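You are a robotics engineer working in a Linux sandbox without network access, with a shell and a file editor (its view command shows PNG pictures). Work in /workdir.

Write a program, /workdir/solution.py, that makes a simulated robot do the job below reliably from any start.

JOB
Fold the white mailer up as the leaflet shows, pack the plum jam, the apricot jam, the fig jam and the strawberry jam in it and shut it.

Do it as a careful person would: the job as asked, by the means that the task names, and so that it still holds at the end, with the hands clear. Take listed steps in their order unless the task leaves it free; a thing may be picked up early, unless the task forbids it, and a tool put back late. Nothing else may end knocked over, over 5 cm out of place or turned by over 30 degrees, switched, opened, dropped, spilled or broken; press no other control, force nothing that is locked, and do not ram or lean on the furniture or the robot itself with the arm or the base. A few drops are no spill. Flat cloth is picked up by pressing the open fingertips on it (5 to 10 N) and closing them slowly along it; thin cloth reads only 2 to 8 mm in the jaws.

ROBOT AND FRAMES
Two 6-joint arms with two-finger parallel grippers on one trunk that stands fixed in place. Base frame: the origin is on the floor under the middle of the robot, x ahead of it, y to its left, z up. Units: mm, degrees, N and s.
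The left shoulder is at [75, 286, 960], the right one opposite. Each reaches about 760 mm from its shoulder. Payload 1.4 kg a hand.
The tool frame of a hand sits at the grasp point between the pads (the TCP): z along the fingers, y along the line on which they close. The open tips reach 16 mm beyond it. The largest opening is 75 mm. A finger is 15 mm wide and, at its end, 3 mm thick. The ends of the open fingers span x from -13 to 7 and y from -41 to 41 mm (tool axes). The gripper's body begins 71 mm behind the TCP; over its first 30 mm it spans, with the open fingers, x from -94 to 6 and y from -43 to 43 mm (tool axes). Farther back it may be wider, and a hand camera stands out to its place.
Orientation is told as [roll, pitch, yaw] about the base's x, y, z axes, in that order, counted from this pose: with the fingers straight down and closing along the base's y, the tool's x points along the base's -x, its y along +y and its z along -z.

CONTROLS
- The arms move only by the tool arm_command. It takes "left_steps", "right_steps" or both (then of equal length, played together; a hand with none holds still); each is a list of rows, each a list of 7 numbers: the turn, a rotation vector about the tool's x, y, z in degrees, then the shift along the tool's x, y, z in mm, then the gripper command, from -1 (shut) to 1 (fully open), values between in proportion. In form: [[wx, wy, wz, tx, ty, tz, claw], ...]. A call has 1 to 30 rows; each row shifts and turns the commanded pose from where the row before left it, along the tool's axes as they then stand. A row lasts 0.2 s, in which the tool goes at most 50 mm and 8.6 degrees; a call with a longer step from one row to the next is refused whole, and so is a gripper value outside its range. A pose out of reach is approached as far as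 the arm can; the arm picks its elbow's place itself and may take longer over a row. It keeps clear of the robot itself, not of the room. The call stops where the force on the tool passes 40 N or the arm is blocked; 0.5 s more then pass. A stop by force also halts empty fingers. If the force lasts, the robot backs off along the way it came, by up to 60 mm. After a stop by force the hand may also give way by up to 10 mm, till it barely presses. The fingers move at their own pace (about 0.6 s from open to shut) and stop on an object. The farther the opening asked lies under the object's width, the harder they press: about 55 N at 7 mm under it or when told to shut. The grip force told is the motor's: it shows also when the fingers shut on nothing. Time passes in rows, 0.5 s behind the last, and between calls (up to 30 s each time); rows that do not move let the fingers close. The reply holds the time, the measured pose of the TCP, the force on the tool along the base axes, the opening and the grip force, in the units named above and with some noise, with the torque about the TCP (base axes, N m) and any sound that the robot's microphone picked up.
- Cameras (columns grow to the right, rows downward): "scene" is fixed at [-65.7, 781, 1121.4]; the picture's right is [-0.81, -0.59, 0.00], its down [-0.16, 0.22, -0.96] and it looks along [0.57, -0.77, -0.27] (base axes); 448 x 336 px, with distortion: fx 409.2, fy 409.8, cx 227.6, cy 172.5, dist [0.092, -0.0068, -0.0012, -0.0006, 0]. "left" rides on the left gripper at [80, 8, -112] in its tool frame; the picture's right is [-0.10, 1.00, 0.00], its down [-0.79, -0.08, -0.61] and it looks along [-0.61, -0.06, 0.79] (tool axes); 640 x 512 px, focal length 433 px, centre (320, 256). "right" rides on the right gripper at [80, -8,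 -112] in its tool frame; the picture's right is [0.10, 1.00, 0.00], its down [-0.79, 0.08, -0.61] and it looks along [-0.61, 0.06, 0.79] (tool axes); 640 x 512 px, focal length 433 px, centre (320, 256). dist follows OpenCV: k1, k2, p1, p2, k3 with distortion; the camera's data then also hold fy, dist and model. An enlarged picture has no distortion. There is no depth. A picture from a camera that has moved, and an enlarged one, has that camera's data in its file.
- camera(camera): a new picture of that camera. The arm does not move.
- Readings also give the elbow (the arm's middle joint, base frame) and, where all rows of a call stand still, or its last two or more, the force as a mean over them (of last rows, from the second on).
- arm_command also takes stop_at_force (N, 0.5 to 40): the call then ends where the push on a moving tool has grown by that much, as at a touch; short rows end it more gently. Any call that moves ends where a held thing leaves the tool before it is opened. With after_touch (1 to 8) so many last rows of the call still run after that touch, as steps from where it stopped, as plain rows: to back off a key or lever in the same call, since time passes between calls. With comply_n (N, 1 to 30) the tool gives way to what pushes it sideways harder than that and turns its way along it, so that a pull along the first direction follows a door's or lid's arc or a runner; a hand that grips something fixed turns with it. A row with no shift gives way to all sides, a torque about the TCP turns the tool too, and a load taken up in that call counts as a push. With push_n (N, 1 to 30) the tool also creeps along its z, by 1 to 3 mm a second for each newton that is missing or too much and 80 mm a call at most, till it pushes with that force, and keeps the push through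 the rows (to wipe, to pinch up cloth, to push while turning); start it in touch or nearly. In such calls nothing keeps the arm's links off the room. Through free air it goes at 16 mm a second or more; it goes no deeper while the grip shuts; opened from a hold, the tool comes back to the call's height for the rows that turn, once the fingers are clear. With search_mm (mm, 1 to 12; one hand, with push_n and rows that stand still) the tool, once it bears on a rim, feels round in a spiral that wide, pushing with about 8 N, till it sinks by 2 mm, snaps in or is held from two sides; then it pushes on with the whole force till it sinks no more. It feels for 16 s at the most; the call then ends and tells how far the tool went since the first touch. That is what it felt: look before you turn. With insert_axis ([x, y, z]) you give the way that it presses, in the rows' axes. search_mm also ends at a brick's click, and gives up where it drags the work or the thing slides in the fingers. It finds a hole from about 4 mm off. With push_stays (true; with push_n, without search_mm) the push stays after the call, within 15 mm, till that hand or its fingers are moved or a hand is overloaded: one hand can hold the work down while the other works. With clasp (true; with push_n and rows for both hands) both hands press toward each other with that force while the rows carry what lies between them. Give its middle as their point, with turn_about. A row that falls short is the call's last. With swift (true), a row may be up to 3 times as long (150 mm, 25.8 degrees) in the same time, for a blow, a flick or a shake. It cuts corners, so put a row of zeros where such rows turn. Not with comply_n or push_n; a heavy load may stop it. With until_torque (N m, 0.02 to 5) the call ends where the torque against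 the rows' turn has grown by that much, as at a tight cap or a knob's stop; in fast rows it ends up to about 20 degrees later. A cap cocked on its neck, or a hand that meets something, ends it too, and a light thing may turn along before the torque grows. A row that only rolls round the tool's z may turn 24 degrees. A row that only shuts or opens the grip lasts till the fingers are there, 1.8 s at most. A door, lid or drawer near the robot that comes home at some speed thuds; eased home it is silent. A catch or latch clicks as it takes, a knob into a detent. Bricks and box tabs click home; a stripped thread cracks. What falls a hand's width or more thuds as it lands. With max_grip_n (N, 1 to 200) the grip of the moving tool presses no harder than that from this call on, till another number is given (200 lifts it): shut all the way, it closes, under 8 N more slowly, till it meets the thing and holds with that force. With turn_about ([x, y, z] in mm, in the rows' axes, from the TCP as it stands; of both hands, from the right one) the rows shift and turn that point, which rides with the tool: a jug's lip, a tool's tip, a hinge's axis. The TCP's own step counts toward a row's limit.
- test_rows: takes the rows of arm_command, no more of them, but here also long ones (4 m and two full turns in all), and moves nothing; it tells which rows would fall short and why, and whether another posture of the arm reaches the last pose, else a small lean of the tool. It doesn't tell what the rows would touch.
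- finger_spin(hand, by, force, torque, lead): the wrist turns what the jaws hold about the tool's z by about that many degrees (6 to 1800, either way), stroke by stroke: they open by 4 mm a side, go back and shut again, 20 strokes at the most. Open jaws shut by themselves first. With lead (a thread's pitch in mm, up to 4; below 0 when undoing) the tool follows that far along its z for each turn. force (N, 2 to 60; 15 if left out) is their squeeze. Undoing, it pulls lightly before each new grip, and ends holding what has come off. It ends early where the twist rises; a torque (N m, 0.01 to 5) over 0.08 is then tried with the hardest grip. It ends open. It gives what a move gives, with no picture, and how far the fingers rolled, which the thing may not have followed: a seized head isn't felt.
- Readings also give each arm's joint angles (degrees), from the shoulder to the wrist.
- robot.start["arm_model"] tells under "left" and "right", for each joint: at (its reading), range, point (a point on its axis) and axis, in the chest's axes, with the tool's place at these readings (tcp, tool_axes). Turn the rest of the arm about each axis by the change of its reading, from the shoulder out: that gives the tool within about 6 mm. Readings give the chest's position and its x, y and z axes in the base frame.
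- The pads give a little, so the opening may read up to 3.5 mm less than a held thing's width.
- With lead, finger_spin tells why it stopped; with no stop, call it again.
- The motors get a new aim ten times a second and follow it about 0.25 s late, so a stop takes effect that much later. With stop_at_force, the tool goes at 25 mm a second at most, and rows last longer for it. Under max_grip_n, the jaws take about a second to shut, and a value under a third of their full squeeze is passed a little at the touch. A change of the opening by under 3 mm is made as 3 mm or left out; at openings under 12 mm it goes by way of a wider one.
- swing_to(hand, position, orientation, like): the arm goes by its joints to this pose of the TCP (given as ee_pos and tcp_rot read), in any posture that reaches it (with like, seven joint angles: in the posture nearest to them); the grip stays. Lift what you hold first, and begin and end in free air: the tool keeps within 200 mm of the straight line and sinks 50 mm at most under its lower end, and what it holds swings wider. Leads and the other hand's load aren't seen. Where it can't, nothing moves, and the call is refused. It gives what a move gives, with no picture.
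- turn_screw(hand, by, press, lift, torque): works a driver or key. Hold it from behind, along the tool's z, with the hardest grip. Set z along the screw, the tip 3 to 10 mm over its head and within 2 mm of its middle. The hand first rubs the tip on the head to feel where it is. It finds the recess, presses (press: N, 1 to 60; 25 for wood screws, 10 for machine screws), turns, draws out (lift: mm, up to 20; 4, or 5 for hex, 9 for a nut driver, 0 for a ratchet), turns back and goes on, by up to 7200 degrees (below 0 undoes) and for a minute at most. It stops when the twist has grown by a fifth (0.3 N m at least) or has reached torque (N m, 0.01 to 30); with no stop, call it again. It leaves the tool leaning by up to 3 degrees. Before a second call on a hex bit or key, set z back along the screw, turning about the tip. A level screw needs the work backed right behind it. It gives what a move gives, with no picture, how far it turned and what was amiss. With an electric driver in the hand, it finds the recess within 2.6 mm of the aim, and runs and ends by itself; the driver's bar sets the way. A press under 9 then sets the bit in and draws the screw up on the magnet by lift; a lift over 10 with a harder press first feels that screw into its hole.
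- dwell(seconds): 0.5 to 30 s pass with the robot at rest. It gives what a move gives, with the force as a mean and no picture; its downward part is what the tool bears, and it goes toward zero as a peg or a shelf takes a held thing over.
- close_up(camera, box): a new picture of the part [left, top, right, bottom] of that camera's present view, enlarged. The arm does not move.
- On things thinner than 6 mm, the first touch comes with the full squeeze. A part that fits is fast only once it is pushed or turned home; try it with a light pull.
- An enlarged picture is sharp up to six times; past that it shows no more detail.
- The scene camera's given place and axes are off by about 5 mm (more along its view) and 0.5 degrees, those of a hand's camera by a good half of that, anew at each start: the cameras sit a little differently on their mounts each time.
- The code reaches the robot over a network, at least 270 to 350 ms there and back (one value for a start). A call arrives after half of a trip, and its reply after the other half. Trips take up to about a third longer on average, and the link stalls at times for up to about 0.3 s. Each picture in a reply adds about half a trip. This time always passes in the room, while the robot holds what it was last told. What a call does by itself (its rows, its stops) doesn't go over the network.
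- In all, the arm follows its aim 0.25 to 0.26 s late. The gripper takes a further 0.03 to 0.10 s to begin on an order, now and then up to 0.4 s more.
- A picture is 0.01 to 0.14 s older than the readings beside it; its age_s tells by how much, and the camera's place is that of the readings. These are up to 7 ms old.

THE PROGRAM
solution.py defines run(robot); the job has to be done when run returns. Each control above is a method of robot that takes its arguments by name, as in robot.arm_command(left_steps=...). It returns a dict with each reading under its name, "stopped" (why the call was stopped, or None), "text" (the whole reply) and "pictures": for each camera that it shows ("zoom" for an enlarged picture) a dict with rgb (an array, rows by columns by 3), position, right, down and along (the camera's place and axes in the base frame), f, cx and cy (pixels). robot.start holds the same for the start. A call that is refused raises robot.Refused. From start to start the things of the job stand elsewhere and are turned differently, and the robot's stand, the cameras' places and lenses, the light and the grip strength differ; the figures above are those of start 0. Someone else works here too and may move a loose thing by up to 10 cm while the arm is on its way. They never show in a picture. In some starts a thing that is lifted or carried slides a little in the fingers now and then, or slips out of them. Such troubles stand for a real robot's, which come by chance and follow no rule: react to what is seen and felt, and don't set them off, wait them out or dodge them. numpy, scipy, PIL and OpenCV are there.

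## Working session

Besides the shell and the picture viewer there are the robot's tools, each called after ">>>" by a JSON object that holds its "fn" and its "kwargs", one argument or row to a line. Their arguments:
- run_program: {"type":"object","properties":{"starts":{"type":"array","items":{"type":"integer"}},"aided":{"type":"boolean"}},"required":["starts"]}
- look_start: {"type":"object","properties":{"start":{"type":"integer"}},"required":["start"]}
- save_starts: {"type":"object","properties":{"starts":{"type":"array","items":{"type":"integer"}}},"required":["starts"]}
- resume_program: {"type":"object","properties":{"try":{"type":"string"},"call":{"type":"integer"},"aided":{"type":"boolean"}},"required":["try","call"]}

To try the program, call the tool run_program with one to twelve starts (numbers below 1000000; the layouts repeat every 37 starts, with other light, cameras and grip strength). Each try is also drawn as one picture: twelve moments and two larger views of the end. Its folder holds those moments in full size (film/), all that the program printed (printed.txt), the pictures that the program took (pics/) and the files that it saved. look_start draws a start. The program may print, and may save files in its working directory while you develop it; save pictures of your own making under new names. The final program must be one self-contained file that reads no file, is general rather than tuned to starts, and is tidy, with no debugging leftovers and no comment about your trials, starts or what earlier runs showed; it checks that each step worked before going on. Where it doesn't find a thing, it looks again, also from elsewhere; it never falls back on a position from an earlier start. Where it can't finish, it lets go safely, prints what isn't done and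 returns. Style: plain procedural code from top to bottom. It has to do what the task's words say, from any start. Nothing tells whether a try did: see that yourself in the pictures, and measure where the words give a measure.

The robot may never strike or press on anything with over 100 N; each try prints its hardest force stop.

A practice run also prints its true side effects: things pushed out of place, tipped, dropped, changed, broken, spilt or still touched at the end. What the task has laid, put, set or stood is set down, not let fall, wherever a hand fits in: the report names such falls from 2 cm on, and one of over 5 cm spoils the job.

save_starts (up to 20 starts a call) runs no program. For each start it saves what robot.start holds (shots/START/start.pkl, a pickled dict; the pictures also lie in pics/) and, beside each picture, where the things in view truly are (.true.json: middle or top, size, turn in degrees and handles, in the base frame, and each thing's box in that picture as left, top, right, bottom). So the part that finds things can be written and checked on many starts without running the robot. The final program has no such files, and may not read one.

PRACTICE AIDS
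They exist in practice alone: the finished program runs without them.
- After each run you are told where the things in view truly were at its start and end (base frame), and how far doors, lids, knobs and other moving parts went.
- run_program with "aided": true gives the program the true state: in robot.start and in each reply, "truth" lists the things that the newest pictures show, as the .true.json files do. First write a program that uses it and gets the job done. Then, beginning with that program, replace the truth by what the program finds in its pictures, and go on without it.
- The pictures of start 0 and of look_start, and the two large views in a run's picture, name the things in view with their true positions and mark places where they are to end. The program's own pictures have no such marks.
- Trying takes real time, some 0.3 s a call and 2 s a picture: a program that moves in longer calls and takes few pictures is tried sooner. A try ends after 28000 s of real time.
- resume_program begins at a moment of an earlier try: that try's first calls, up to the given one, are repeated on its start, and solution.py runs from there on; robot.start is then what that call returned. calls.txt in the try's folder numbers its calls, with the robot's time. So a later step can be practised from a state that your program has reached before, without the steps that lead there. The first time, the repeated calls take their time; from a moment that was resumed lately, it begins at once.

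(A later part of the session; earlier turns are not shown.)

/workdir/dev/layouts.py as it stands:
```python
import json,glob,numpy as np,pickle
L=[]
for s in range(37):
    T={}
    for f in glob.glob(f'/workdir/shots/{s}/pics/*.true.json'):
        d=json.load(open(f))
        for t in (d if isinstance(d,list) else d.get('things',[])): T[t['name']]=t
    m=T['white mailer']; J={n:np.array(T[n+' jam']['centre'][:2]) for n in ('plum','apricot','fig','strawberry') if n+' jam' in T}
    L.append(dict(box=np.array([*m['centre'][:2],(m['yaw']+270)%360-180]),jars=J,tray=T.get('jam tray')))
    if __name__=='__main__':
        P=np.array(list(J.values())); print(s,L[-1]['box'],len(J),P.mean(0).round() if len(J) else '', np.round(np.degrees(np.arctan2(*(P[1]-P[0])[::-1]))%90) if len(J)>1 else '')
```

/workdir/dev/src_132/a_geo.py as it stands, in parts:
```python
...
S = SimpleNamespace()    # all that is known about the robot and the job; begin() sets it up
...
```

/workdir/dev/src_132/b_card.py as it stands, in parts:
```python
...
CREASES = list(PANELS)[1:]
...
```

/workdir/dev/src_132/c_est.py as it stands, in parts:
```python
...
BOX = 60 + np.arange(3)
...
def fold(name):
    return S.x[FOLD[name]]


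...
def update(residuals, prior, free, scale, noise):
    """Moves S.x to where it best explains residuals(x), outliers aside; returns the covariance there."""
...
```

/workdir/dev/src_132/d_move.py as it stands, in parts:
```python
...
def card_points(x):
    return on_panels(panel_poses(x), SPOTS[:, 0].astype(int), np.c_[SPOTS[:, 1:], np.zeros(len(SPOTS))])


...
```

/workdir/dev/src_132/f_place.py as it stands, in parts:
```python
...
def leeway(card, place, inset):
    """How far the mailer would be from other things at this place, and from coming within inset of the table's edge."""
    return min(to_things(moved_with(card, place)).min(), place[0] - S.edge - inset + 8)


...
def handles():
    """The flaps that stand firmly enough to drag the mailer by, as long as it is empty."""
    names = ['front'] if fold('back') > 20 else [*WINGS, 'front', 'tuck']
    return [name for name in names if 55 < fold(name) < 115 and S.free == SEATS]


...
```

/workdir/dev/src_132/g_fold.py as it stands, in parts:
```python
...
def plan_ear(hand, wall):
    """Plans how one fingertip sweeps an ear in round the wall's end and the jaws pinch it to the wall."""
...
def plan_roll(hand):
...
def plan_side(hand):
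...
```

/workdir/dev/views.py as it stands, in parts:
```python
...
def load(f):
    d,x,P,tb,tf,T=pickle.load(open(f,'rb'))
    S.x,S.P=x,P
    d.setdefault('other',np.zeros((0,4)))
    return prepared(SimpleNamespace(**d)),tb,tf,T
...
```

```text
truly, at the start (base frame, mm): white mailer middle [333.0, 169.0, 771.0], turned -93.0 degrees; plum jam middle [485.0, -267.0, 799.0], turned 136.0 degrees; white mailer inside top [337.0, 169.0, 773.0], turned -93.0 degrees; apricot jam middle [440.0, -201.0, 799.0], turned 112.0 degrees; fig jam middle [374.0, -246.0, 799.0], turned 136.0 degrees; strawberry jam middle [419.0, -312.0, 799.0], turned 112.0 degrees; white mailer right front ear middle [239.0, 64.0, 771.0], turned to -0.0 degrees (shut 90.0, open 0.0); white mailer right outer wall middle [326.0, 50.0, 771.0], turned to -0.0 degrees (shut 90.0, open 0.0); white mailer right wall top middle [324.0, 15.0, 771.0], turned to 0.0 degrees (shut 90.0, open 0.0); white mailer right inner wall middle [322.0, -19.0, 771.0], turned to 0.0 degrees (shut 90.0, open 0.0); jam tray middle [429.0, -256.0, 776.0], turned 124.0 degrees; white mailer front wall middle [244.0, 174.0, 771.0], turned to -0.0 degrees (shut 90.0, open 0.0); white mailer right back ear middle [414.0, 54.0, 771.0], turned to 0.0 degrees (shut 90.0, open 0.0); white mailer back wall middle [422.0, 164.0, 771.0], turned to -0.0 degrees (shut 90.0, open 0.0); white mailer right lid wing middle [504.0, 59.0, 771.0], turned to 0.0 degrees (shut 90.0, open 0.0); white mailer left front ear middle [251.0, 285.0, 771.0], turned to -0.0 degrees (shut 90.0, open 0.0)
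truly, at the end (base frame, mm): white mailer middle [408.0, 98.0, 771.0], turned -41.0 degrees; white mailer left wall top middle [344.0, 154.0, 835.0], turned to 89.1 degrees (shut 90.0, open 0.0); white mailer left lid wing middle [351.0, 150.0, 809.0], turned to 89.1 degrees (shut 90.0, open 0.0); white mailer lid middle [408.0, 98.0, 832.0], turned to 91.5 degrees (shut 90.0, open 0.0); white mailer left outer wall middle [341.0, 156.0, 803.0], turned to 89.6 degrees (shut 90.0, open 0.0); white mailer back wall middle [446.0, 140.0, 803.0], turned to 90.9 degrees (shut 90.0, open 0.0); white mailer tuck flap middle [372.0, 57.0, 802.0], turned to 88.1 degrees (shut 90.0, open 0.0); white mailer front wall middle [369.0, 54.0, 803.0], turned to 89.4 degrees (shut 90.0, open 0.0); white mailer right wall top middle [472.0, 41.0, 834.0], turned to 90.5 degrees (shut 90.0, open 0.0); white mailer right inner wall middle [469.0, 44.0, 803.0], turned to 88.9 degrees (shut 90.0, open 0.0); white mailer right outer wall middle [474.0, 39.0, 803.0], turned to 89.6 degrees (shut 90.0, open 0.0); jam tray middle [429.0, -256.0, 776.0], turned 124.0 degrees; mailer leaflet middle [792.0, 161.0, 903.0], turned -86.0 degrees
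truly, parts that move: white mailer right front ear turns from 90 (shut) to 0 (open) degrees: -0 at the start, -72.3 to 166.9 on the way, 89.5 at the end; white mailer right outer wall turns from 90 (shut) to 0 (open) degrees: -0 at the start, -0.1 to 90.4 on the way, 89.6 at the end; white mailer right wall top turns from 90 (shut) to 0 (open) degrees: 0 at the start, 0 to 91.9 on the way, 90.5 at the end; white mailer right inner wall turns from 90 (shut) to 0 (open) degrees: 0 at the start, 0 to 123.4 on the way, 88.9 at the end; white mailer front wall turns from 90 (shut) to 0 (open) degrees: -0 at the start, -0 to 161.4 on the way, 89.4 at the end; white mailer right back ear turns from 90 (shut) to 0 (open) degrees: 0 at the start, -76.6 to 172 on the way, 89.5 at the end; white mailer back wall turns from 90 (shut) to 0 (open) degrees: -0 at the start, -0.2 to 160.8 on the way, 90.9 at the end; white mailer right lid wing turns from 90 (shut) to 0 (open) degrees: 0 at the start, 0 to 168.5 on the way, 91.7 at the end

start 284: the program ran to its end; ended at 1279 s after 477 calls; force stops 0; side effects: none; picture: runs/132_start284/film.png
truly, at the start (base frame, mm): white mailer middle [380.0, 279.0, 771.0], turned -103.0 degrees; plum jam middle [431.0, -228.0, 799.0], turned 77.0 degrees; white mailer inside top [384.0, 278.0, 773.0], turned -103.0 degrees; apricot jam middle [465.0, -156.0, 799.0], turned 53.0 degrees; fig jam middle [392.0, -122.0, 799.0], turned 77.0 degrees; strawberry jam middle [359.0, -195.0, 799.0], turned 53.0 degrees; white mailer right inner wall middle [339.0, 94.0, 771.0], turned to 0.0 degrees (shut 90.0, open 0.0); white mailer right wall top middle [347.0, 128.0, 771.0], turned to 0.0 degrees (shut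 90.0, open 0.0); white mailer right outer wall middle [354.0, 162.0, 771.0], turned to -0.0 degrees (shut 90.0, open 0.0); white mailer right front ear middle [271.0, 190.0, 771.0], turned to -0.0 degrees (shut 90.0, open 0.0); white mailer right back ear middle [442.0, 152.0, 771.0], turned to 0.0 degrees (shut 90.0, open 0.0); white mailer front wall middle [294.0, 298.0, 771.0], turned to 0.0 degrees (shut 90.0, open 0.0); white mailer back wall middle [467.0, 260.0, 771.0], turned to -0.0 degrees (shut 90.0, open 0.0); white mailer right lid wing middle [531.0, 143.0, 771.0], turned to 0.0 degrees (shut 90.0, open 0.0); white mailer lid middle [553.0, 241.0, 771.0], turned to 0.0 degrees (shut 90.0, open 0.0); white mailer left front ear middle [319.0, 406.0, 771.0], turned to -0.0 degrees (shut 90.0, open 0.0)
truly, at the end (base frame, mm): white mailer left wall top middle [325.0, 156.0, 835.0], turned to 89.6 degrees (shut 90.0, open 0.0); white mailer left lid wing middle [332.0, 153.0, 809.0], turned to 89.0 degrees (shut 90.0, open 0.0); white mailer lid middle [395.0, 109.0, 832.0], turned to 91.4 degrees (shut 90.0, open 0.0); white mailer left outer wall middle [322.0, 158.0, 803.0], turned to 89.6 degrees (shut 90.0, open 0.0); white mailer back wall middle [427.0, 156.0, 803.0], turned to 90.9 degrees (shut 90.0, open 0.0); white mailer tuck flap middle [364.0, 63.0, 802.0], turned to 88.2 degrees (shut 90.0, open 0.0); white mailer front wall middle [363.0, 61.0, 803.0], turned to 89.3 degrees (shut 90.0, open 0.0); white mailer right wall top middle [466.0, 61.0, 835.0], turned to 89.7 degrees (shut 90.0, open 0.0); white mailer right inner wall middle [462.0, 63.0, 804.0], turned to 89.7 degrees (shut 90.0, open 0.0); white mailer right outer wall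 middle [468.0, 59.0, 803.0], turned to 89.6 degrees (shut 90.0, open 0.0); jam tray middle [412.0, -175.0, 776.0], turned 65.0 degrees
truly, parts that move: white mailer right inner wall turns from 90 (shut) to 0 (open) degrees: 0 at the start, 0 to 131.2 on the way, 89.7 at the end; white mailer right wall top turns from 90 (shut) to 0 (open) degrees: 0 at the start, -0.2 to 91.2 on the way, 89.7 at the end; white mailer right outer wall turns from 90 (shut) to 0 (open) degrees: -0 at the start, -0.1 to 90.5 on the way, 89.6 at the end; white mailer right front ear turns from 90 (shut) to 0 (open) degrees: -0 at the start, -58.7 to 166.2 on the way, 89.5 at the end; white mailer right back ear turns from 90 (shut) to 0 (open) degrees: 0 at the start, -77.7 to 172 on the way, 89.5 at the end; white mailer front wall turns from 90 (shut) to 0 (open) degrees: 0 at the start, 0 to 157.4 on the way, 89.3 at the end; white mailer back wall turns from 90 (shut) to 0 (open) degrees: -0 at the start, -0.1 to 161.1 on the way, 90.9 at the end; white mailer right lid wing turns from 90 (shut) to 0 (open) degrees: 0 at the start, 0 to 166.9 on the way, 90.8 at the end

start 285: the program ran to its end; ended at 1242 s after 473 calls; force stops 0; side effects: none; picture: runs/132_start285/film.png
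truly, at the start (base frame, mm): white mailer middle [390.0, 75.0, 771.0], turned -14.0 degrees; plum jam middle [416.0, -317.0, 799.0], turned -14.0 degrees; white mailer inside top [391.0, 79.0, 773.0], turned -14.0 degrees; apricot jam middle [488.0, -352.0, 799.0], turned -38.0 degrees; fig jam middle [523.0, -280.0, 799.0], turned -14.0 degrees; strawberry jam middle [451.0, -245.0, 799.0], turned -38.0 degrees; white mailer left front ear middle [262.0, 17.0, 771.0], turned to -0.0 degrees (shut 90.0, open 0.0); white mailer front wall middle [369.0, -11.0, 771.0], turned to 0.0 degrees (shut 90.0, open 0.0); white mailer left outer wall middle [274.0, 104.0, 771.0], turned to -0.0 degrees (shut 90.0, open 0.0); white mailer left wall top middle [240.0, 113.0, 771.0], turned to -0.0 degrees (shut 90.0, open 0.0); white mailer left inner wall middle [207.0, 121.0, 771.0], turned to -0.0 degrees (shut 90.0, open 0.0); white mailer left back ear middle [305.0, 187.0, 771.0], turned to 0.0 degrees (shut 90.0, open 0.0); white mailer right front ear middle [476.0, -37.0, 771.0], turned to -0.0 degrees (shut 90.0, open 0.0); white mailer back wall middle [412.0, 162.0, 771.0], turned to -0.0 degrees (shut 90.0, open 0.0); white mailer right outer wall middle [507.0, 46.0, 771.0], turned to -0.0 degrees (shut 90.0, open 0.0); white mailer right wall top middle [541.0, 38.0, 771.0], turned to 0.0 degrees (shut 90.0, open 0.0)
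truly, at the end (base frame, mm): white mailer left wall top middle [341.0, 147.0, 835.0], turned to 88.7 degrees (shut 90.0, open 0.0); white mailer left lid wing middle [348.0, 143.0, 809.0], turned to 89.1 degrees (shut 90.0, open 0.0); white mailer lid middle [409.0, 95.0, 832.0], turned to 91.5 degrees (shut 90.0, open 0.0); white mailer left outer wall middle [338.0, 149.0, 803.0], turned to 89.6 degrees (shut 90.0, open 0.0); white mailer back wall middle [443.0, 140.0, 803.0], turned to 90.9 degrees (shut 90.0, open 0.0); white mailer tuck flap middle [375.0, 51.0, 802.0], turned to 88.1 degrees (shut 90.0, open 0.0); white mailer front wall middle [373.0, 49.0, 803.0], turned to 89.3 degrees (shut 90.0, open 0.0); white mailer right wall top middle [476.0, 43.0, 835.0], turned to 89.0 degrees (shut 90.0, open 0.0); white mailer right lid wing middle [470.0, 48.0, 809.0], turned to 89.5 degrees (shut 90.0, open 0.0); white mailer right inner wall middle [473.0, 45.0, 804.0], turned to 90.4 degrees (shut 90.0, open 0.0); white mailer right outer wall middle [478.0, 41.0, 803.0], turned to 89.6 degrees (shut 90.0, open 0.0); jam tray middle [469.0, -298.0, 776.0], turned -26.0 degrees
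truly, parts that move: white mailer left front ear turns from 90 (shut) to 0 (open) degrees: -0 at the start, -48.1 to 170.6 on the way, 89.5 at the end; white mailer front wall turns from 90 (shut) to 0 (open) degrees: 0 at the start, 0 to 154.4 on the way, 89.3 at the end; white mailer left outer wall turns from 90 (shut) to 0 (open) degrees: -0 at the start, -0.1 to 90.4 on the way, 89.6 at the end; white mailer left wall top turns from 90 (shut) to 0 (open) degrees: -0 at the start, -1 to 98.3 on the way, 88.7 at the end; white mailer left inner wall turns from 90 (shut) to 0 (open) degrees: -0 at the start, -0 to 102.2 on the way, 90.6 at the end; white mailer left back ear turns from 90 (shut) to 0 (open) degrees: 0 at the start, -70.5 to 170.1 on the way, 89.5 at the end; white mailer right front ear turns from 90 (shut) to 0 (open) degrees: -0 at the start, -48.1 to 167.9 on the way, 89.5 at the end; white mailer back wall turns from 90 (shut) to 0 (open) degrees: -0 at the start, -0.1 to 160.8 on the way, 90.9 at the end

start 286: the program ran to its end; ended at 737 s after 260 calls; force stops 0; side effects: none; picture: runs/132_start286/film.png
truly, at the start (base frame, mm): white mailer middle [434.0, 295.0, 771.0], turned -106.0 degrees; plum jam middle [510.0, -39.0, 799.0], turned 170.0 degrees; white mailer inside top [438.0, 294.0, 773.0], turned -106.0 degrees; apricot jam middle [435.0, -9.0, 799.0], turned 146.0 degrees; fig jam middle [406.0, -84.0, 799.0], turned 170.0 degrees; strawberry jam middle [481.0, -113.0, 799.0], turned 146.0 degrees; white mailer right front ear middle [320.0, 212.0, 771.0], turned to -0.0 degrees (shut 90.0, open 0.0); white mailer right wall top middle [392.0, 146.0, 771.0], turned to 0.0 degrees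 (shut 90.0, open 0.0); white mailer right outer wall middle [401.0, 180.0, 771.0], turned to -0.0 degrees (shut 90.0, open 0.0); white mailer right inner wall middle [383.0, 113.0, 771.0], turned to 0.0 degrees (shut 90.0, open 0.0); white mailer front wall middle [348.0, 319.0, 771.0], turned to 0.0 degrees (shut 90.0, open 0.0); white mailer right back ear middle [488.0, 165.0, 771.0], turned to 0.0 degrees (shut 90.0, open 0.0); white mailer back wall middle [520.0, 271.0, 771.0], turned to -0.0 degrees (shut 90.0, open 0.0); white mailer left front ear middle [379.0, 425.0, 771.0], turned to -0.0 degrees (shut 90.0, open 0.0); white mailer left outer wall middle [466.0, 411.0, 771.0], turned to -0.0 degrees (shut 90.0, open 0.0); white mailer right lid wing middle [577.0, 151.0, 771.0], turned to 0.0 degrees (shut 90.0, open 0.0)
truly, at the end (base frame, mm): white mailer middle [429.0, 224.0, 772.0], turned -62.0 degrees; plum jam middle [531.0, -51.0, 799.0], turned 173.0 degrees; white mailer inside top [432.0, 226.0, 773.0], turned -62.0 degrees; apricot jam middle [455.0, -24.0, 799.0], turned 148.0 degrees; fig jam middle [428.0, -98.0, 799.0], turned 172.0 degrees; strawberry jam middle [504.0, -126.0, 799.0], turned 149.0 degrees; white mailer front wall middle [372.0, 193.0, 802.0], turned to 75.7 degrees (shut 90.0, open 0.0); white mailer left front ear middle [309.0, 280.0, 797.0], turned to -34.5 degrees (shut 90.0, open 0.0); white mailer left lid wing middle [495.0, 357.0, 860.0], turned to 68.9 degrees (shut 90.0, open 0.0); white mailer back wall middle [484.0, 254.0, 803.0], turned to 81.0 degrees (shut 90.0, open 0.0); white mailer left outer wall middle [372.0, 330.0, 772.0], turned to 0.1 degrees (shut 90.0, open 0.0); white mailer left back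 ear middle [447.0, 354.0, 799.0], turned to -37.5 degrees (shut 90.0, open 0.0); white mailer left wall top middle [355.0, 360.0, 772.0], turned to -0.0 degrees (shut 90.0, open 0.0); white mailer lid middle [537.0, 283.0, 839.0], turned to -75.8 degrees (shut 90.0, open 0.0); white mailer left inner wall middle [340.0, 389.0, 783.0], turned to 21.0 degrees (shut 90.0, open 0.0); white mailer right lid wing middle [572.0, 215.0, 862.0], turned to 91.0 degrees (shut 90.0, open 0.0)
truly, parts that move: white mailer right front ear turns from 90 (shut) to 0 (open) degrees: -0 at the start, -53.6 to 0.3 on the way, -22.9 at the end; white mailer right wall top turns from 90 (shut) to 0 (open) degrees: 0 at the start, -1 to 0.2 on the way, -0.7 at the end; white mailer right outer wall turns from 90 (shut) to 0 (open) degrees: -0 at the start, -0.2 to 0.4 on the way, 0.1 at the end; white mailer right inner wall turns from 90 (shut) to 0 (open) degrees: 0 at the start, 0 to 47.8 on the way, 21.2 at the end; white mailer front wall turns from 90 (shut) to 0 (open) degrees: 0 at the start, 0 to 156.1 on the way, 75.7 at the end; white mailer right back ear turns from 90 (shut) to 0 (open) degrees: 0 at the start, -76.1 to 0.2 on the way, -40.1 at the end; white mailer back wall turns from 90 (shut) to 0 (open) degrees: -0 at the start, -0.2 to 160.6 on the way, 81 at the end; white mailer left front ear turns from 90 (shut) to 0 (open) degrees: -0 at the start, -53.6 to 0.7 on the way, -34.5 at the end
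Stopped because the right side wall is not locked. Not done: folding the mailer up, packing the jars, shutting the lid.

start 287: the program ran to its end; ended at 1391 s after 514 calls; force stops 1, the hardest at 42 N; side effects: none; picture: runs/132_start287/film.png
truly, at the start (base frame, mm): white mailer middle [426.0, 229.0, 771.0], turned -90.0 degrees; plum jam middle [529.0, -137.0, 799.0], turned -146.0 degrees; white mailer inside top [430.0, 229.0, 773.0], turned -90.0 degrees; apricot jam middle [455.0, -168.0, 799.0], turned -170.0 degrees; fig jam middle [485.0, -242.0, 799.0], turned -146.0 degrees; strawberry jam middle [559.0, -211.0, 799.0], turned -170.0 degrees; white mailer right front ear middle [339.0, 118.0, 771.0], turned to -0.0 degrees (shut 90.0, open 0.0); white mailer front wall middle [337.0, 228.0, 771.0], turned to -0.0 degrees (shut 90.0, open 0.0); white mailer right outer wall middle [427.0, 109.0, 771.0], turned to -0.0 degrees (shut 90.0, open 0.0); white mailer right wall top middle [427.0, 74.0, 771.0], turned to 0.0 degrees (shut 90.0, open 0.0); white mailer right inner wall middle [427.0, 40.0, 771.0], turned to 0.0 degrees (shut 90.0, open 0.0); white mailer left front ear middle [338.0, 339.0, 771.0], turned to -0.0 degrees (shut 90.0, open 0.0); white mailer right back ear middle [514.0, 119.0, 771.0], turned to 0.0 degrees (shut 90.0, open 0.0); white mailer back wall middle [515.0, 229.0, 771.0], turned to -0.0 degrees (shut 90.0, open 0.0); white mailer left outer wall middle [425.0, 349.0, 771.0], turned to -0.0 degrees (shut 90.0, open 0.0); white mailer left wall top middle [425.0, 384.0, 771.0], turned to 0.0 degrees (shut 90.0, open 0.0)
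truly, at the end (base frame, mm): white mailer left wall top middle [377.0, 137.0, 835.0], turned to 89.7 degrees (shut 90.0, open 0.0); white mailer left lid wing middle [384.0, 133.0, 809.0], turned to 89.5 degrees (shut 90.0, open 0.0); white mailer lid middle [444.0, 85.0, 832.0], turned to 91.5 degrees (shut 90.0, open 0.0); white mailer left outer wall middle [375.0, 139.0, 803.0], turned to 89.6 degrees (shut 90.0, open 0.0); white mailer back wall middle [479.0, 129.0, 803.0], turned to 90.9 degrees (shut 90.0, open 0.0); white mailer tuck flap middle [410.0, 41.0, 802.0], turned to 88.1 degrees (shut 90.0, open 0.0); white mailer front wall middle [408.0, 39.0, 803.0], turned to 89.4 degrees (shut 90.0, open 0.0); white mailer right wall top middle [511.0, 31.0, 835.0], turned to 89.1 degrees (shut 90.0, open 0.0); white mailer right inner wall middle [508.0, 34.0, 804.0], turned to 90.3 degrees (shut 90.0, open 0.0); white mailer right outer wall middle [514.0, 29.0, 803.0], turned to 89.6 degrees (shut 90.0, open 0.0); jam tray middle [507.0, -190.0, 776.0], turned -158.0 degrees
truly, parts that move: white mailer right front ear turns from 90 (shut) to 0 (open) degrees: -0 at the start, -57.2 to 166.9 on the way, 89.5 at the end; white mailer front wall turns from 90 (shut) to 0 (open) degrees: -0 at the start, -0 to 157.1 on the way, 89.4 at the end; white mailer right outer wall turns from 90 (shut) to 0 (open) degrees: -0 at the start, -0.1 to 91.7 on the way, 89.6 at the end; white mailer right wall top turns from 90 (shut) to 0 (open) degrees: 0 at the start, -0.2 to 90.6 on the way, 89.1 at the end; white mailer right inner wall turns from 90 (shut) to 0 (open) degrees: 0 at the start, 0 to 122.9 on the way, 90.3 at the end; white mailer left front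 ear turns from 90 (shut) to 0 (open) degrees: -0 at the start, -57.2 to 168 on the way, 89.5 at the end; white mailer right back ear turns from 90 (shut) to 0 (open) degrees: 0 at the start, -77.5 to 172 on the way, 89.5 at the end; white mailer back wall turns from 90 (shut) to 0 (open) degrees: -0 at the start, -0.1 to 161.1 on the way, 90.9 at the end

start 288: the program ran to its end; ended at 1329 s after 494 calls; force stops 0; side effects: none; picture: runs/132_start288/film.png
truly, at the start (base frame, mm): white mailer middle [410.0, 224.0, 771.0], turned -110.0 degrees; plum jam middle [583.0, -181.0, 799.0], turned 124.0 degrees; white mailer inside top [413.0, 223.0, 773.0], turned -110.0 degrees; apricot jam middle [554.0, -106.0, 799.0], turned 100.0 degrees; fig jam middle [479.0, -136.0, 799.0], turned 124.0 degrees; strawberry jam middle [509.0, -210.0, 799.0], turned 100.0 degrees; white mailer right wall top middle [357.0, 79.0, 771.0], turned to 0.0 degrees (shut 90.0, open 0.0); white mailer right outer wall middle [369.0, 112.0, 771.0], turned to -0.0 degrees (shut 90.0, open 0.0); white mailer right front ear middle [289.0, 151.0, 771.0], turned to -0.0 degrees (shut 90.0, open 0.0); white mailer right inner wall middle [345.0, 47.0, 771.0], turned to 0.0 degrees (shut 90.0, open 0.0); white mailer right back ear middle [454.0, 91.0, 771.0], turned to 0.0 degrees (shut 90.0, open 0.0); white mailer front wall middle [326.0, 255.0, 771.0], turned to 0.0 degrees (shut 90.0, open 0.0); white mailer back wall middle [493.0, 194.0, 771.0], turned to -0.0 degrees (shut 90.0, open 0.0); white mailer right lid wing middle [542.0, 70.0, 771.0], turned to 0.0 degrees (shut 90.0, open 0.0); white mailer left front ear middle [365.0, 358.0,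 771.0], turned to -0.0 degrees (shut 90.0, open 0.0); white mailer lid middle [575.0, 164.0, 771.0], turned to -0.0 degrees (shut 90.0, open 0.0)
truly, at the end (base frame, mm): white mailer left wall top middle [332.0, 168.0, 835.0], turned to 89.1 degrees (shut 90.0, open 0.0); white mailer left lid wing middle [339.0, 164.0, 809.0], turned to 89.1 degrees (shut 90.0, open 0.0); white mailer lid middle [398.0, 113.0, 832.0], turned to 91.4 degrees (shut 90.0, open 0.0); white mailer left outer wall middle [330.0, 170.0, 803.0], turned to 89.6 degrees (shut 90.0, open 0.0); white mailer back wall middle [434.0, 156.0, 803.0], turned to 90.9 degrees (shut 90.0, open 0.0); white mailer tuck flap middle [362.0, 71.0, 802.0], turned to 88.2 degrees (shut 90.0, open 0.0); white mailer front wall middle [360.0, 69.0, 803.0], turned to 89.4 degrees (shut 90.0, open 0.0); white mailer right wall top middle [463.0, 58.0, 835.0], turned to 89.9 degrees (shut 90.0, open 0.0); white mailer right inner wall middle [460.0, 60.0, 804.0], turned to 89.4 degrees (shut 90.0, open 0.0); white mailer right outer wall middle [465.0, 56.0, 803.0], turned to 89.6 degrees (shut 90.0, open 0.0); jam tray middle [531.0, -158.0, 776.0], turned 112.0 degrees
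truly, parts that move: white mailer right wall top turns from 90 (shut) to 0 (open) degrees: 0 at the start, -0.2 to 91.3 on the way, 89.9 at the end; white mailer right outer wall turns from 90 (shut) to 0 (open) degrees: -0 at the start, -0.2 to 90.4 on the way, 89.6 at the end; white mailer right front ear turns from 90 (shut) to 0 (open) degrees: -0 at the start, -59.8 to 165.8 on the way, 89.5 at the end; white mailer right inner wall turns from 90 (shut) to 0 (open) degrees: 0 at the start, 0 to 133 on the way, 89.4 at the end; white mailer right back ear turns from 90 (shut) to 0 (open) degrees: 0 at the start, -77.8 to 172 on the way, 89.5 at the end; white mailer front wall turns from 90 (shut) to 0 (open) degrees: 0 at the start, 0 to 157.9 on the way, 89.4 at the end; white mailer back wall turns from 90 (shut) to 0 (open) degrees: -0 at the start, -0.2 to 161.2 on the way, 90.9 at the end; white mailer right lid wing turns from 90 (shut) to 0 (open) degrees: 0 at the start, 0 to 166.2 on the way, 92.3 at the end
```

```bash
cd /workdir; python3 dev/lifts2.py 132; python3 dev/lifts.py none 132; grep -n "^==\|!!" runs/132_start286/log.txt | cut -c1-170 | tail -50
```

```text
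f first -- 4 -22x:1 -1:1 1:2
f first OK 8 -1:2 -0:1 1:2 2:3
f later OK 3 -5:1 -4:1 -3:1
i first OK 24 -3:2 -2:3 -1:1 0:10 -0:2 1:6
t first OK 12 -3:1 -2:1 -1:3 0:6 -0:1
w first OK 24 -1:1 0:8 1:15
front a0:8/12 a1:3/3
iL a0:12/12
iR a0:12/12
tuck a0:12/12
wL a0:12/12
wR a0:12/12
34:== 50 t134 find_jars [420. 307. -14.]
38:== 56 t145 fold_up [420. 307. -14.]
39:== 56 t145 lift_flap l 12 [-1, -30] wL 0 [420. 307. -14.]
50:== 67 t177 fold_flap l 12 [-1, -30] wL [426. 311. -16.]
57:== 75 t202 press_flap l 12 [-1, -30] wL [431. 314. -13.]
64:== 82 t221 lift_flap l 12 [1, 25] wR 0 [433. 314. -12.]
75:== 92 t248 drag [375. 235. -18.] [430. 307. -11.]
83:== 99 t266 fold_flap l 11 [1, 15] wR [378. 237. -19.]
90:== 106 t288 press_flap l 9 [1, 35] wR [376. 237. -17.]
97:== 112 t307 lift_flap l 14 [-1, 0] iL 0 [376. 236. -17.]
109:== 123 t335 drag [400 260  30] [372. 241. -17.]
117:== 131 t356 lift_flap l 13 [1, 10] iR 0 [397. 267.  29.]
128:== 141 t382 drag [390. 205.  69.] [390. 267.  29.]
136:== 148 t402 lift_flap l 14 [-1, 0] tuck 0 [376. 211.  67.]
148:== 159 t432 fold_flap l 14 [-1, 0] tuck [374. 211.  67.]
155:== 166 t453 raise_front_wall 0 [371. 214.  66.]
156:== 166 t453 lift_flap l 14 [1, 0] front 0 [371. 214.  66.]
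167:== 177 t484 lift_flap l 14 [1, 0] front 1 [369. 215.  64.]
178:== 187 t510 fold_flap l 14 [1, 0] front [369. 218.  65.]
185:== 194 t531 hold_down l 13 [(85, 50), -63, -93, 10] [373. 228.  63.]
200:== 211 t578 raise_back_wall 0 [380. 231.  64.]
201:== 211 t578 drag [420 240  30] [380. 231.  64.]
209:== 220 t604 hold_down r 8 [(-23, -5), 0, 0, 42] [417. 243.  31.]
224:== 241 t670 close_side right 0 [420. 240.  30.]
225:== 241 t670 push_tray [420. 240.  30.]
228:== 245 t693 find_jars [420. 240.  30.]
233:   !! UPSET 251 a stroke cannot be reached in ['fold_up', 'until', 'close_side', 'placed_for', 'placed_for']
234:== 251 t704 recover [420. 240.  30.]
236:== 254 t714 close_side right 1 [417. 239.  30.]
237:   !! UPSET 254 a stroke cannot be reached in ['run', 'fold_up', 'until', 'close_side', 'placed_for']
238:== 254 t714 recover [417. 239.  30.]
240:== 256 t722 close_side right 2 [418. 238.  30.]
241:   !! UPSET 256 a stroke cannot be reached in ['run', 'fold_up', 'until', 'close_side', 'placed_for']
242:== 256 t722 recover [418. 238.  30.]
244:== 258 t729 close_side right 3 [417. 238.  30.]
245:   !! UPSET 258 a stroke cannot be reached in ['run', 'fold_up', 'until', 'close_side', 'placed_for']
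246:== 258 t729 recover [417. 238.  30.]
248:   !! UNFINISHED 260 the right side wall is not locked
249:== end 260 736.7 front=76 back=81 feL=-34 wR=91 beL=-38 lid=-76 iL=21 wL=69 B[429. 224.  28.]
```

View /workdir/runs/132_start286/film.png

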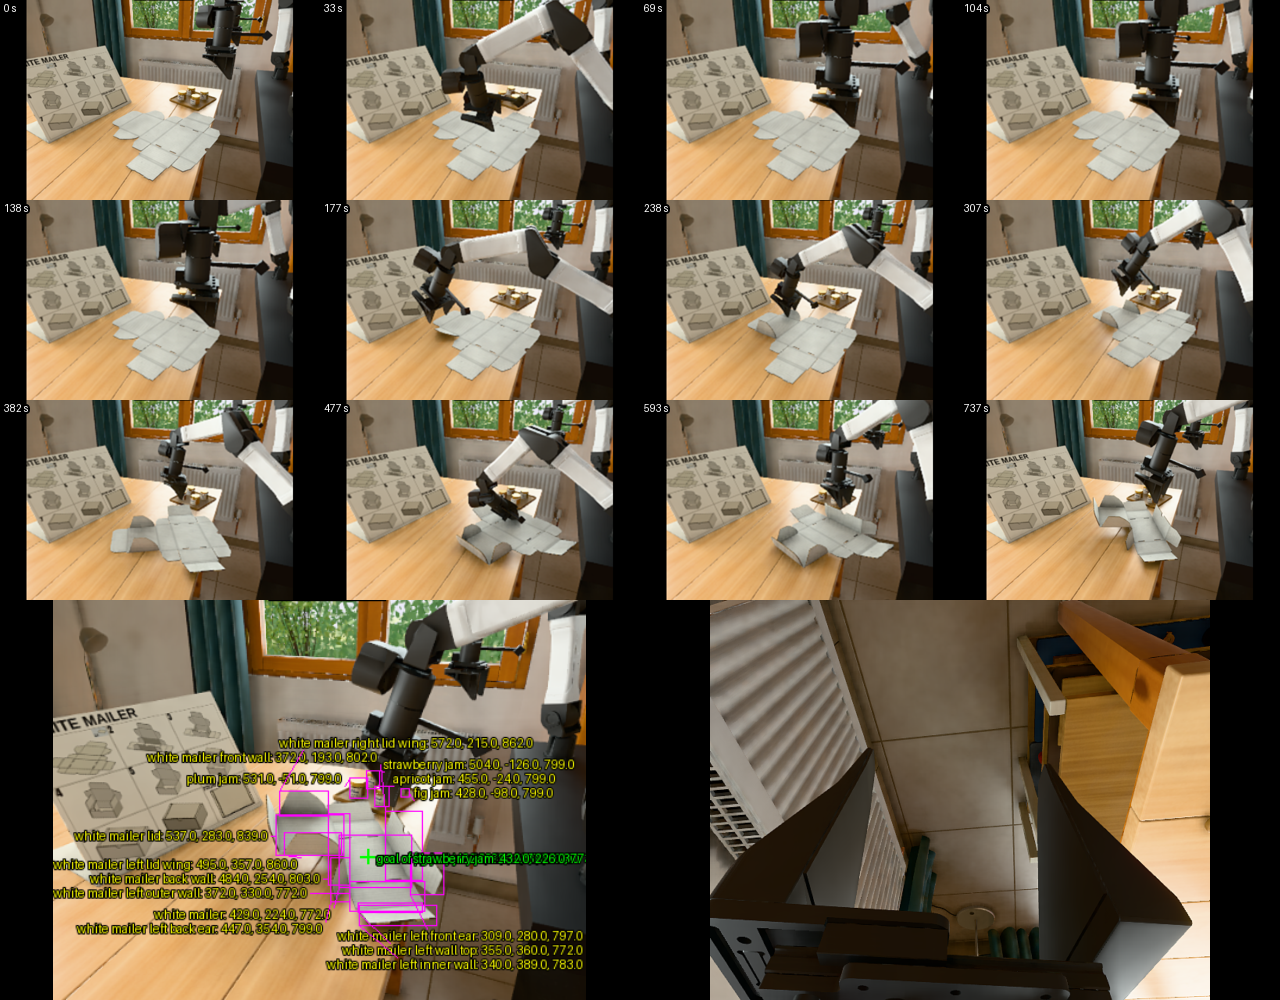

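```bash
cd /workdir; sed -n 28,37p runs/132_start286/log.txt | cut -c1-220; sed -n 220,237p runs/132_start286/log.txt | cut -c1-220; ls runs/132_start286/cp_* | tail -12; cat dev/p27b.py; cat dev/dry.py | head -60
```

```text
  fit 37 r [0.95]  moved [-1.  0.  0.] off [-14.  13.   2.]
  edge in 42 l 310.0
  edge in 44 l 312.0
  edge in 48 r 188.0
  edge in 50 r 330.0
  edge 330.0
== 50 t134 find_jars [420. 307. -14.]
  lids 52 [403. -74.] [429.  -1.] true [510. -39. 799.] [435.  -9. 799.] [406. -84. 799.] [ 481. -113.  799.]
  lids 54 [ 476. -103.] true [510. -39. 799.] [435.  -9. 799.] [406. -84. 799.] [ 481. -113.  799.]
  lids 56 [402. -72.] [476. -98.] [501. -24.] true [510. -39. 799.] [435.  -9. 799.] [406. -84. 799.] [ 481. -113.  799.]
  . 233  l [ 27. 100.  64.] F [-1.  8. 23.] g 2.4 52 r [-30.  -3.  -5.] F [-0. -0. 19.] g 69.6 0 front=71 beR=-76 back=161 wR=91 beL=-70 lid=-128 iL=21 wL=44 B[430. 227.  28.]
  . 234  l [118.  89.  99.] F [-2. -1. -6.] g 2.1 52 r [-31.  -4.  -6.] F [ 1.  1. 21.] g 69.6 0 feR=-16 front=71 back=84 feL=-34 beL=-38 lid=-76 wL=69 tuck=68 B[431. 227.  28.]
  . 237  r [-25.  -3. 100.] F [-1.  1. -2.] g 69.6 0 feR=-23 front=76 back=81 feL=-34 beL=-38 lid=-76 wL=69 tuck=68 B[429. 224.  28.]
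  fit 241 l [0.74]  moved [8. 1. 1.] off [-9. 16.  2.] front=81~8/76 back=81~1/81 lid=-75~1/-76 feL=-40~15/-34 beL=-37~1/-38 wL=69~1/69 beR=-38~1/-40?
== 241 t670 close_side right 0 [420. 240.  30.]
== 241 t670 push_tray [420. 240.  30.]
  . 243  r [-192. -181.   86.] F [ 0. -0.  1.] g 69.6 0 feR=-23 iR=21 front=76 beL=-38 iL=21 wL=69 B[429. 224.  28.]
  . 245  r [-173. -202.  106.] F [ 0. -0. -2.] g 69.6 0 feR=-23 iR=21 front=76 beL=-38 iL=21 wL=69 B[429. 224.  28.]
== 245 t693 find_jars [420. 240.  30.]
  lying 247 0.44 [ 495. -144.  798.  -20.]
  lids 247 [424. -87.] [448. -14.] [ 499. -115.] true [531. -51. 799.] [455. -24. 799.] [428. -98. 799.] [ 504. -126.  799.]
  lids 249 [ 496. -116.] true [531. -51. 799.] [455. -24. 799.] [428. -98. 799.] [ 504. -126.  799.]
  lids 251 [521. -37.] [424. -86.] [ 498. -111.] [448. -13.] true [531. -51. 799.] [455. -24. 799.] [428. -98. 799.] [ 504. -126.  799.]
   !! UPSET 251 a stroke cannot be reached in ['fold_up', 'until', 'close_side', 'placed_for', 'placed_for']
== 251 t704 recover [420. 240.  30.]
  fit 254 l [0.88]  moved [ 3. -0. -0.] off [-12.  15.   2.] front=76~0/76 feL=-40~15/-34
== 254 t714 close_side right 1 [417. 239.  30.]
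   !! UPSET 254 a stroke cannot be reached in ['run', 'fold_up', 'until', 'close_side', 'placed_for']
runs/132_start286/cp_245.pkl
runs/132_start286/cp_251.pkl
runs/132_start286/cp_254.pkl
runs/132_start286/cp_256.pkl
runs/132_start286/cp_258.pkl
runs/132_start286/cp_50.pkl
runs/132_start286/cp_56.pkl
runs/132_start286/cp_67.pkl
runs/132_start286/cp_75.pkl
runs/132_start286/cp_82.pkl
runs/132_start286/cp_92.pkl
runs/132_start286/cp_99.pkl
import sys,pickle,glob,time
exec(''.join(open(f).read() for f in sorted(glob.glob('/workdir/src/[a-y]_*.py'))))
a,b=pickle.load(open('/workdir/runs/089_start138/cp_245.pkl','rb')); vars(S).update(a); S.fetching=np.zeros(2)
np.set_printoptions(precision=0,suppress=True,linewidth=200)
print(S.x[BOX],S.edge,S.far,S.tray[0],np.degrees(np.arctan2(S.tray[1][1,0],S.tray[1][0,0])),S.jars, b['T']['jam tray'])
x=S.x.copy(); tray=S.tray; jars=list(S.jars)
for name,sh,dj in (('as is',(0,0),1),('no jars',(0,0),0),('-20',(0,-20),1),('-30',(0,-30),1),('-40',(0,-40),1),('+x30',(30,0),1),('diag',(25,-25),1)):
    S.x=x.copy(); S.tray=(tray[0]+[*sh,0],tray[1]); S.jars=[j+sh for j in jars] if dj else []
    t=better_place((390,195,0),lambda: plan_side('right'),30)
    if t is not None: S.x[BOX]=t
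    print(name,t,[round(s) for s in (plan_roll('right').score,plan_ear('right','back').score,plan_ear('right','front').score,plan_side('right').score)],flush=True)
"""dry run on the layouts against a fake robot that goes where it is told"""
import sys,os,time,numpy as np
sys.path.insert(0,'/workdir/dev')
from layouts import L
from scipy.spatial.transform import Rotation as Ro
src=open('/workdir/solution.py').read(); os.chdir('/tmp'); exec(src)
LOG=open('/dev/null','w') if not os.environ.get('V') else sys.stdout
st=checkpoint=lambda *a,**k: None
class Fake:
    Refused=KeyError
    def __init__(s):
        s.start=dict(text='',pictures=dict(scene={}),left_ee_pos=[266,68,984],right_ee_pos=[238,-486,983])
        for h in SIDE: s.start.update({h+'_tcp_rot':[0,0,0],h+'_finger_gap':75,h+'_contact_force':[0,0,0],h+'_ft_torque':[0,0,0],h+'_finger_force':8,h+'_joint angles':[0,0,0,90,0,0,0]})
        s.t=0
    def arm_command(s,**k):
        s.t+=1.1+.2*max([len(v) for v in k.values() if isinstance(v,list)]+[0])
        r=dict(s.start,stopped=None,text='click',clock=s.t)
        for h in SIDE:
            a=S.aim[h]; r[h+'_ee_pos']=a.p; r[h+'_tcp_rot']=Ro.from_matrix(a.R@tool_axes(0)).as_euler('xyz',degrees=True); r[h+'_finger_gap']=a.grip
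        return r
    swing_to=arm_command
look=lambda h: None
def see(v):
    for n,k in FOLD.items(): expect(k,92 if 'ear' in n[0] and fold(n)==80 else fold(n),0)
    return True
lids_in=lambda v,m,*a,**k: [np.array(m[:2],float)]
lid_near=lambda v,p: p.copy()
def find_jars():
    if S.pushed:
        az=(np.degrees(np.arctan2(S.tray[1][1,0],S.tray[1][0,0]))+75)%90-75; S.jars=[j+30*heading(az)[:2] for j in S.jars]; OUT.append(f'PUSH{az:.0f}')
def look_round():
    l=L[K]; S.x[BOX]=l['box']; c=card_points(S.x)[:,0]; S.edge=EDGE.get(K,c.min()+float(os.environ.get('E',30))); S.far=max(c.max()+25,S.edge+445); S.jars=list(l['jars'].values()); find_tray()
EDGE={0: 236, 1: 186, 2: 286, 3: 286, 4: 336, 5: 286, 6: 286, 7: 236, 8: 336, 9: 286, 10: 236, 11: 286, 12: 186, 13: 336, 14: 186, 15: 236, 16: 336, 17: 336, 18: 186, 19: 236, 20: 336, 21: 336, 22: 336, 23: 286, 24: 236, 25: 236, 26: 236, 27: 336, 28: 336, 29: 286, 30: 336, 31: 336, 32: 336, 33: 286, 34: 286, 35: 286, 36: 286}
OUT=[]
def note(n):
    def f(*a,**k):
        p=[x for x in a if isinstance(x,SimpleNamespace)]
        if n in('drag','slide'): OUT.append('>'+'s'*(n=='slide')+','.join(f'{v:.0f}' for v in a[0]))
        elif n=='recover': OUT.append('RECOVER')
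        elif p and p[0].score<5: OUT.append(f"{n[:6]}{p[0].hand[0]}{nm(a[1]) if len(a)>1 else ''}:{p[0].score:.0f}")
    return f
check_lid=lambda: None
for n in 'slide drag lift_flap fold_flap press_flap hold_down grip_wall fold_ear roll_over recover'.split(): _wrap(n,note(n))
_wrap('plan_jar',None,lambda r,*a: r.score<5 and OUT.append(f'jar:{r.score:.0f}'))
_wrap('shut_lid',lambda *a: OUT.append(f'lid:{plan_lid().score:.0f}'),lambda *a: expect(FOLD['lid'],90,0))
def _dr(ways,step=30,*a,**k):
    W={h:between(S.aim[h],p,step) for h,p in ways.items()}
    for h,P in W.items():
        o=OTHER[h]
        for i,p in enumerate(P[::2]):
            b=bulks(h,[p]); ob=bulks(o,[W[o][min(2*i,len(W[o])-1)] if o in W else S.aim[o]])
            d=(cdist(b[:,:3],ob[:,:3])-b[:,3:]-ob[:,3]).min(); t=(to_things(b[:,:3])-b[:,3]).min()
            if d<34 or t<-3:
                OUT.append(f"[{[f.name for f in traceback.extract_stack() if f.name not in('g','<lambda>','_dr','move','stroke','_safe')][-1]} {h[0]} {'hands' if d<34 else f'thing{t:.0f}'}]") if True else 0; break
_wrap('drive',_dr)
for K in map(int,sys.argv[1:] if __name__=='__main__' else []):
    OUT.clear(); t=time.time(); f=Fake(); run(f)
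    print(K,f'e{S.edge:.0f} f{S.far:.0f} t{f.t:.0f} cpu{time.time()-t:.0f}',*[o for i,o in enumerate(OUT) if i==0 or o!=OUT[i-1] or o[0]=='>'],flush=True)
```

```bash
cd /workdir; cat > dev/p27c.py <<'E'
import sys,pickle,glob,time
exec(''.join(open(f).read() for f in sorted(glob.glob('/workdir/src/[a-y]_*.py'))))
a,b=pickle.load(open('/workdir/runs/132_start286/cp_251.pkl','rb')); vars(S).update(a)
np.set_printoptions(precision=0,suppress=True,linewidth=200)
print(S.x[BOX],S.edge,S.far,S.tray[0],np.degrees(np.arctan2(S.tray[1][1,0],S.tray[1][0,0])),S.jars, b['T'].get('jam tray'))
print({n:round(fold(n)) for n in CREASES}, handles())
x=S.x.copy(); card=card_points(x)
print('leeway here',leeway(card,x[BOX],30))
res=[]
for place in product(range(360,470,15),range(180,380,25),range(-30,61,15)):
    place=np.array(place,float); lw=(S.x.__setitem__(BOX,x[BOX]),leeway(card,place,30))[1]
    if lw<0: continue
    S.x=x.copy(); S.x[BOX]=place
    r=plan_roll('right').score
    if r<-14: continue
    sc=[round(s) for s in (r,plan_ear('right','back').score,plan_ear('right','front').score)]
    res.append((min(sc),place,round(lw),sc,round(plan_side('right').score) if min(sc)>-15 else None))
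    S.x=x.copy()
for r in sorted(res,key=lambda r:-r[0])[:25]: print(r)
E
time python3 dev/p27c.py; grep -n "def find_tray" -A32 src/e_find.py
```

```text
[420. 240.  30.] 330.0 775.0 [473. -63. 770.] -17.95934621874409 [array([424., -87.]), array([448., -14.]), array([ 499., -115.]), array([521., -37.])] {'name': 'jam tray', 'centre': [480.0, -77.0, 776.0], 'size': [180.0, 180.0, 12.0], 'yaw': 161.0, 'tilt': 0, 'foot_top_z': [770.0, 782.0]}
{'front': 81, 'back': 81, 'lid': -75, 'tuck': 72, ('outer', 1): 0, ('top', 1): 0, ('inner', 1): 23, ('front ear', 1): -40, ('back ear', 1): -37, ('wing', 1): 69, ('outer', -1): 0, ('top', -1): 0, ('inner', -1): 22, ('front ear', -1): -34, ('back ear', -1): -38, ('wing', -1): 92} ['front']
leeway here 8.432163240926002
(4, array([390., 205., -15.]), 7, [13, 4, 14], 4)
(-2, array([375., 205., -15.]), 14, [-2, 1, 14], -2)
(-10, array([360., 230.,   0.]), 1, [5, -10, 14], -10)
(-11, array([375., 230.,   0.]), 0, [-4, -11, 14], -11)
(-15, array([360., 205.,  45.]), 0, [-9, -15, -4], None)
(-15, array([360., 230.,  30.]), 2, [11, -15, 12], None)
(-15, array([360., 255.,   0.]), 7, [4, -15, 14], None)
(-15, array([360., 255.,  15.]), 8, [-6, -15, 14], None)
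(-15, array([360., 255.,  30.]), 8, [9, -15, 13], None)
(-15, array([360., 280.,  15.]), 8, [0, -15, 14], None)
(-15, array([360., 280.,  30.]), 8, [-4, -15, 14], None)
(-15, array([375., 205.,  45.]), 4, [-10, -15, -8], None)
(-15, array([375., 230.,  30.]), 0, [7, -15, 10], None)
(-15, array([375., 255.,   0.]), 8, [-2, -15, 14], None)
(-15, array([375., 255.,  15.]), 9, [-7, -15, 14], None)
(-15, array([375., 255.,  30.]), 8, [-1, -15, 10], None)
(-15, array([390., 230.,   0.]), 2, [-4, -15, 14], None)
(-15, array([390., 230.,  30.]), 1, [-5, -15, 3], None)
(-15, array([390., 255.,   0.]), 7, [-12, -15, 14], None)
(-15, array([390., 255.,  15.]), 6, [-7, -15, 14], None)
(-15, array([405., 230.,  15.]), 2, [-7, -15, 13], None)
(-15, array([450., 205.,  30.]), 0, [-10, -15, -9], None)
229:def find_tray():
230-    """Finds the middle and the axes of the square tray from the four jars that stand on it."""
231-    find_jars()
232-    if len(S.jars) < 4:
233-        raise Upset('not all the jars were seen')
234-    sides = [complex(*(a - b)) for a, b in product(S.jars, S.jars) if 60 < np.linalg.norm(a - b) < 100]
235-    S.tray = np.array([*np.mean(S.jars, axis=0), TABLE]), rot(np.angle(sum(side ** 4 for side in sides), deg=True) / 4 * UP)
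236-
237-
238-def lying_scores(view, jars, blur):
239-    """How well a view bears out that a jar lies at each of these places: x, y, z and the azimuth of its lid."""
240-    camera = camera_pose(S.x, view)
241-    colours = cv2.GaussianBlur(np.log(view.rgb.astype(np.float32) + 12), (0, 0), 0.9)
242-    dy, dx = np.gradient(colours, axis=(0, 1))
243-    slope = np.mean((dx + 1j * dy) ** 2, axis=2)
244-    slope *= view.clear / (np.abs(slope) + 0.02 ** 2)
245-    field = cv2.GaussianBlur(np.float32(np.dstack([slope.real, slope.imag, colours @ YELLOW])), (0, 0), blur)
246-    along, radius, angle, rim = JAR_MARKS.T
247-    marks, ways = np.c_[along, radius * cos(angle), radius * sin(angle)], np.c_[1 - rim, -rim * sin(angle), rim * cos(angle)]
248-    bands = [np.c_[np.full(10, height), marks[:10, 1:]] for height in (18, 0, -14)]
249-    scores = []
250-    for some in np.array_split(jars, len(jars) // 20000 + 1):
251-        axis, to_eye = np.c_[cos(some[:, 3]), sin(some[:, 3]), np.zeros(len(some))], camera[0] - some[:, :3]
252-        side = np.cross(axis, to_eye)
253-        side /= np.linalg.norm(side, axis=1)[:, None]
254-        axes = np.stack([axis, np.cross(side, axis), side], axis=1)
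255-        pixels, ahead, *rings = (project(view, camera, some[:, None, :3] + points @ axes)
256-                                 for points in (marks, marks + ways, *bands))
257-        values, way = sample(field, pixels), 2 * np.arctan2(*(ahead - pixels).T[::-1]).T
258-        edges = -values[..., 0] * np.cos(way) - values[..., 1] * np.sin(way)
259-        shown = (np.abs(angle) <= 90) | (np.sum(axis * to_eye, axis=1) > 30)[:, None]
260-        lid, waist, foot = (sample(field, ring)[..., 2].mean(axis=1) for ring in rings)
261-        scores.append(np.average(edges, axis=1, weights=shown) + np.clip(lid - (waist + foot) / 2, -0.15, 0.15) / 2)
real	0m13.715s
user	0m13.787s
sys	0m0.088s
```

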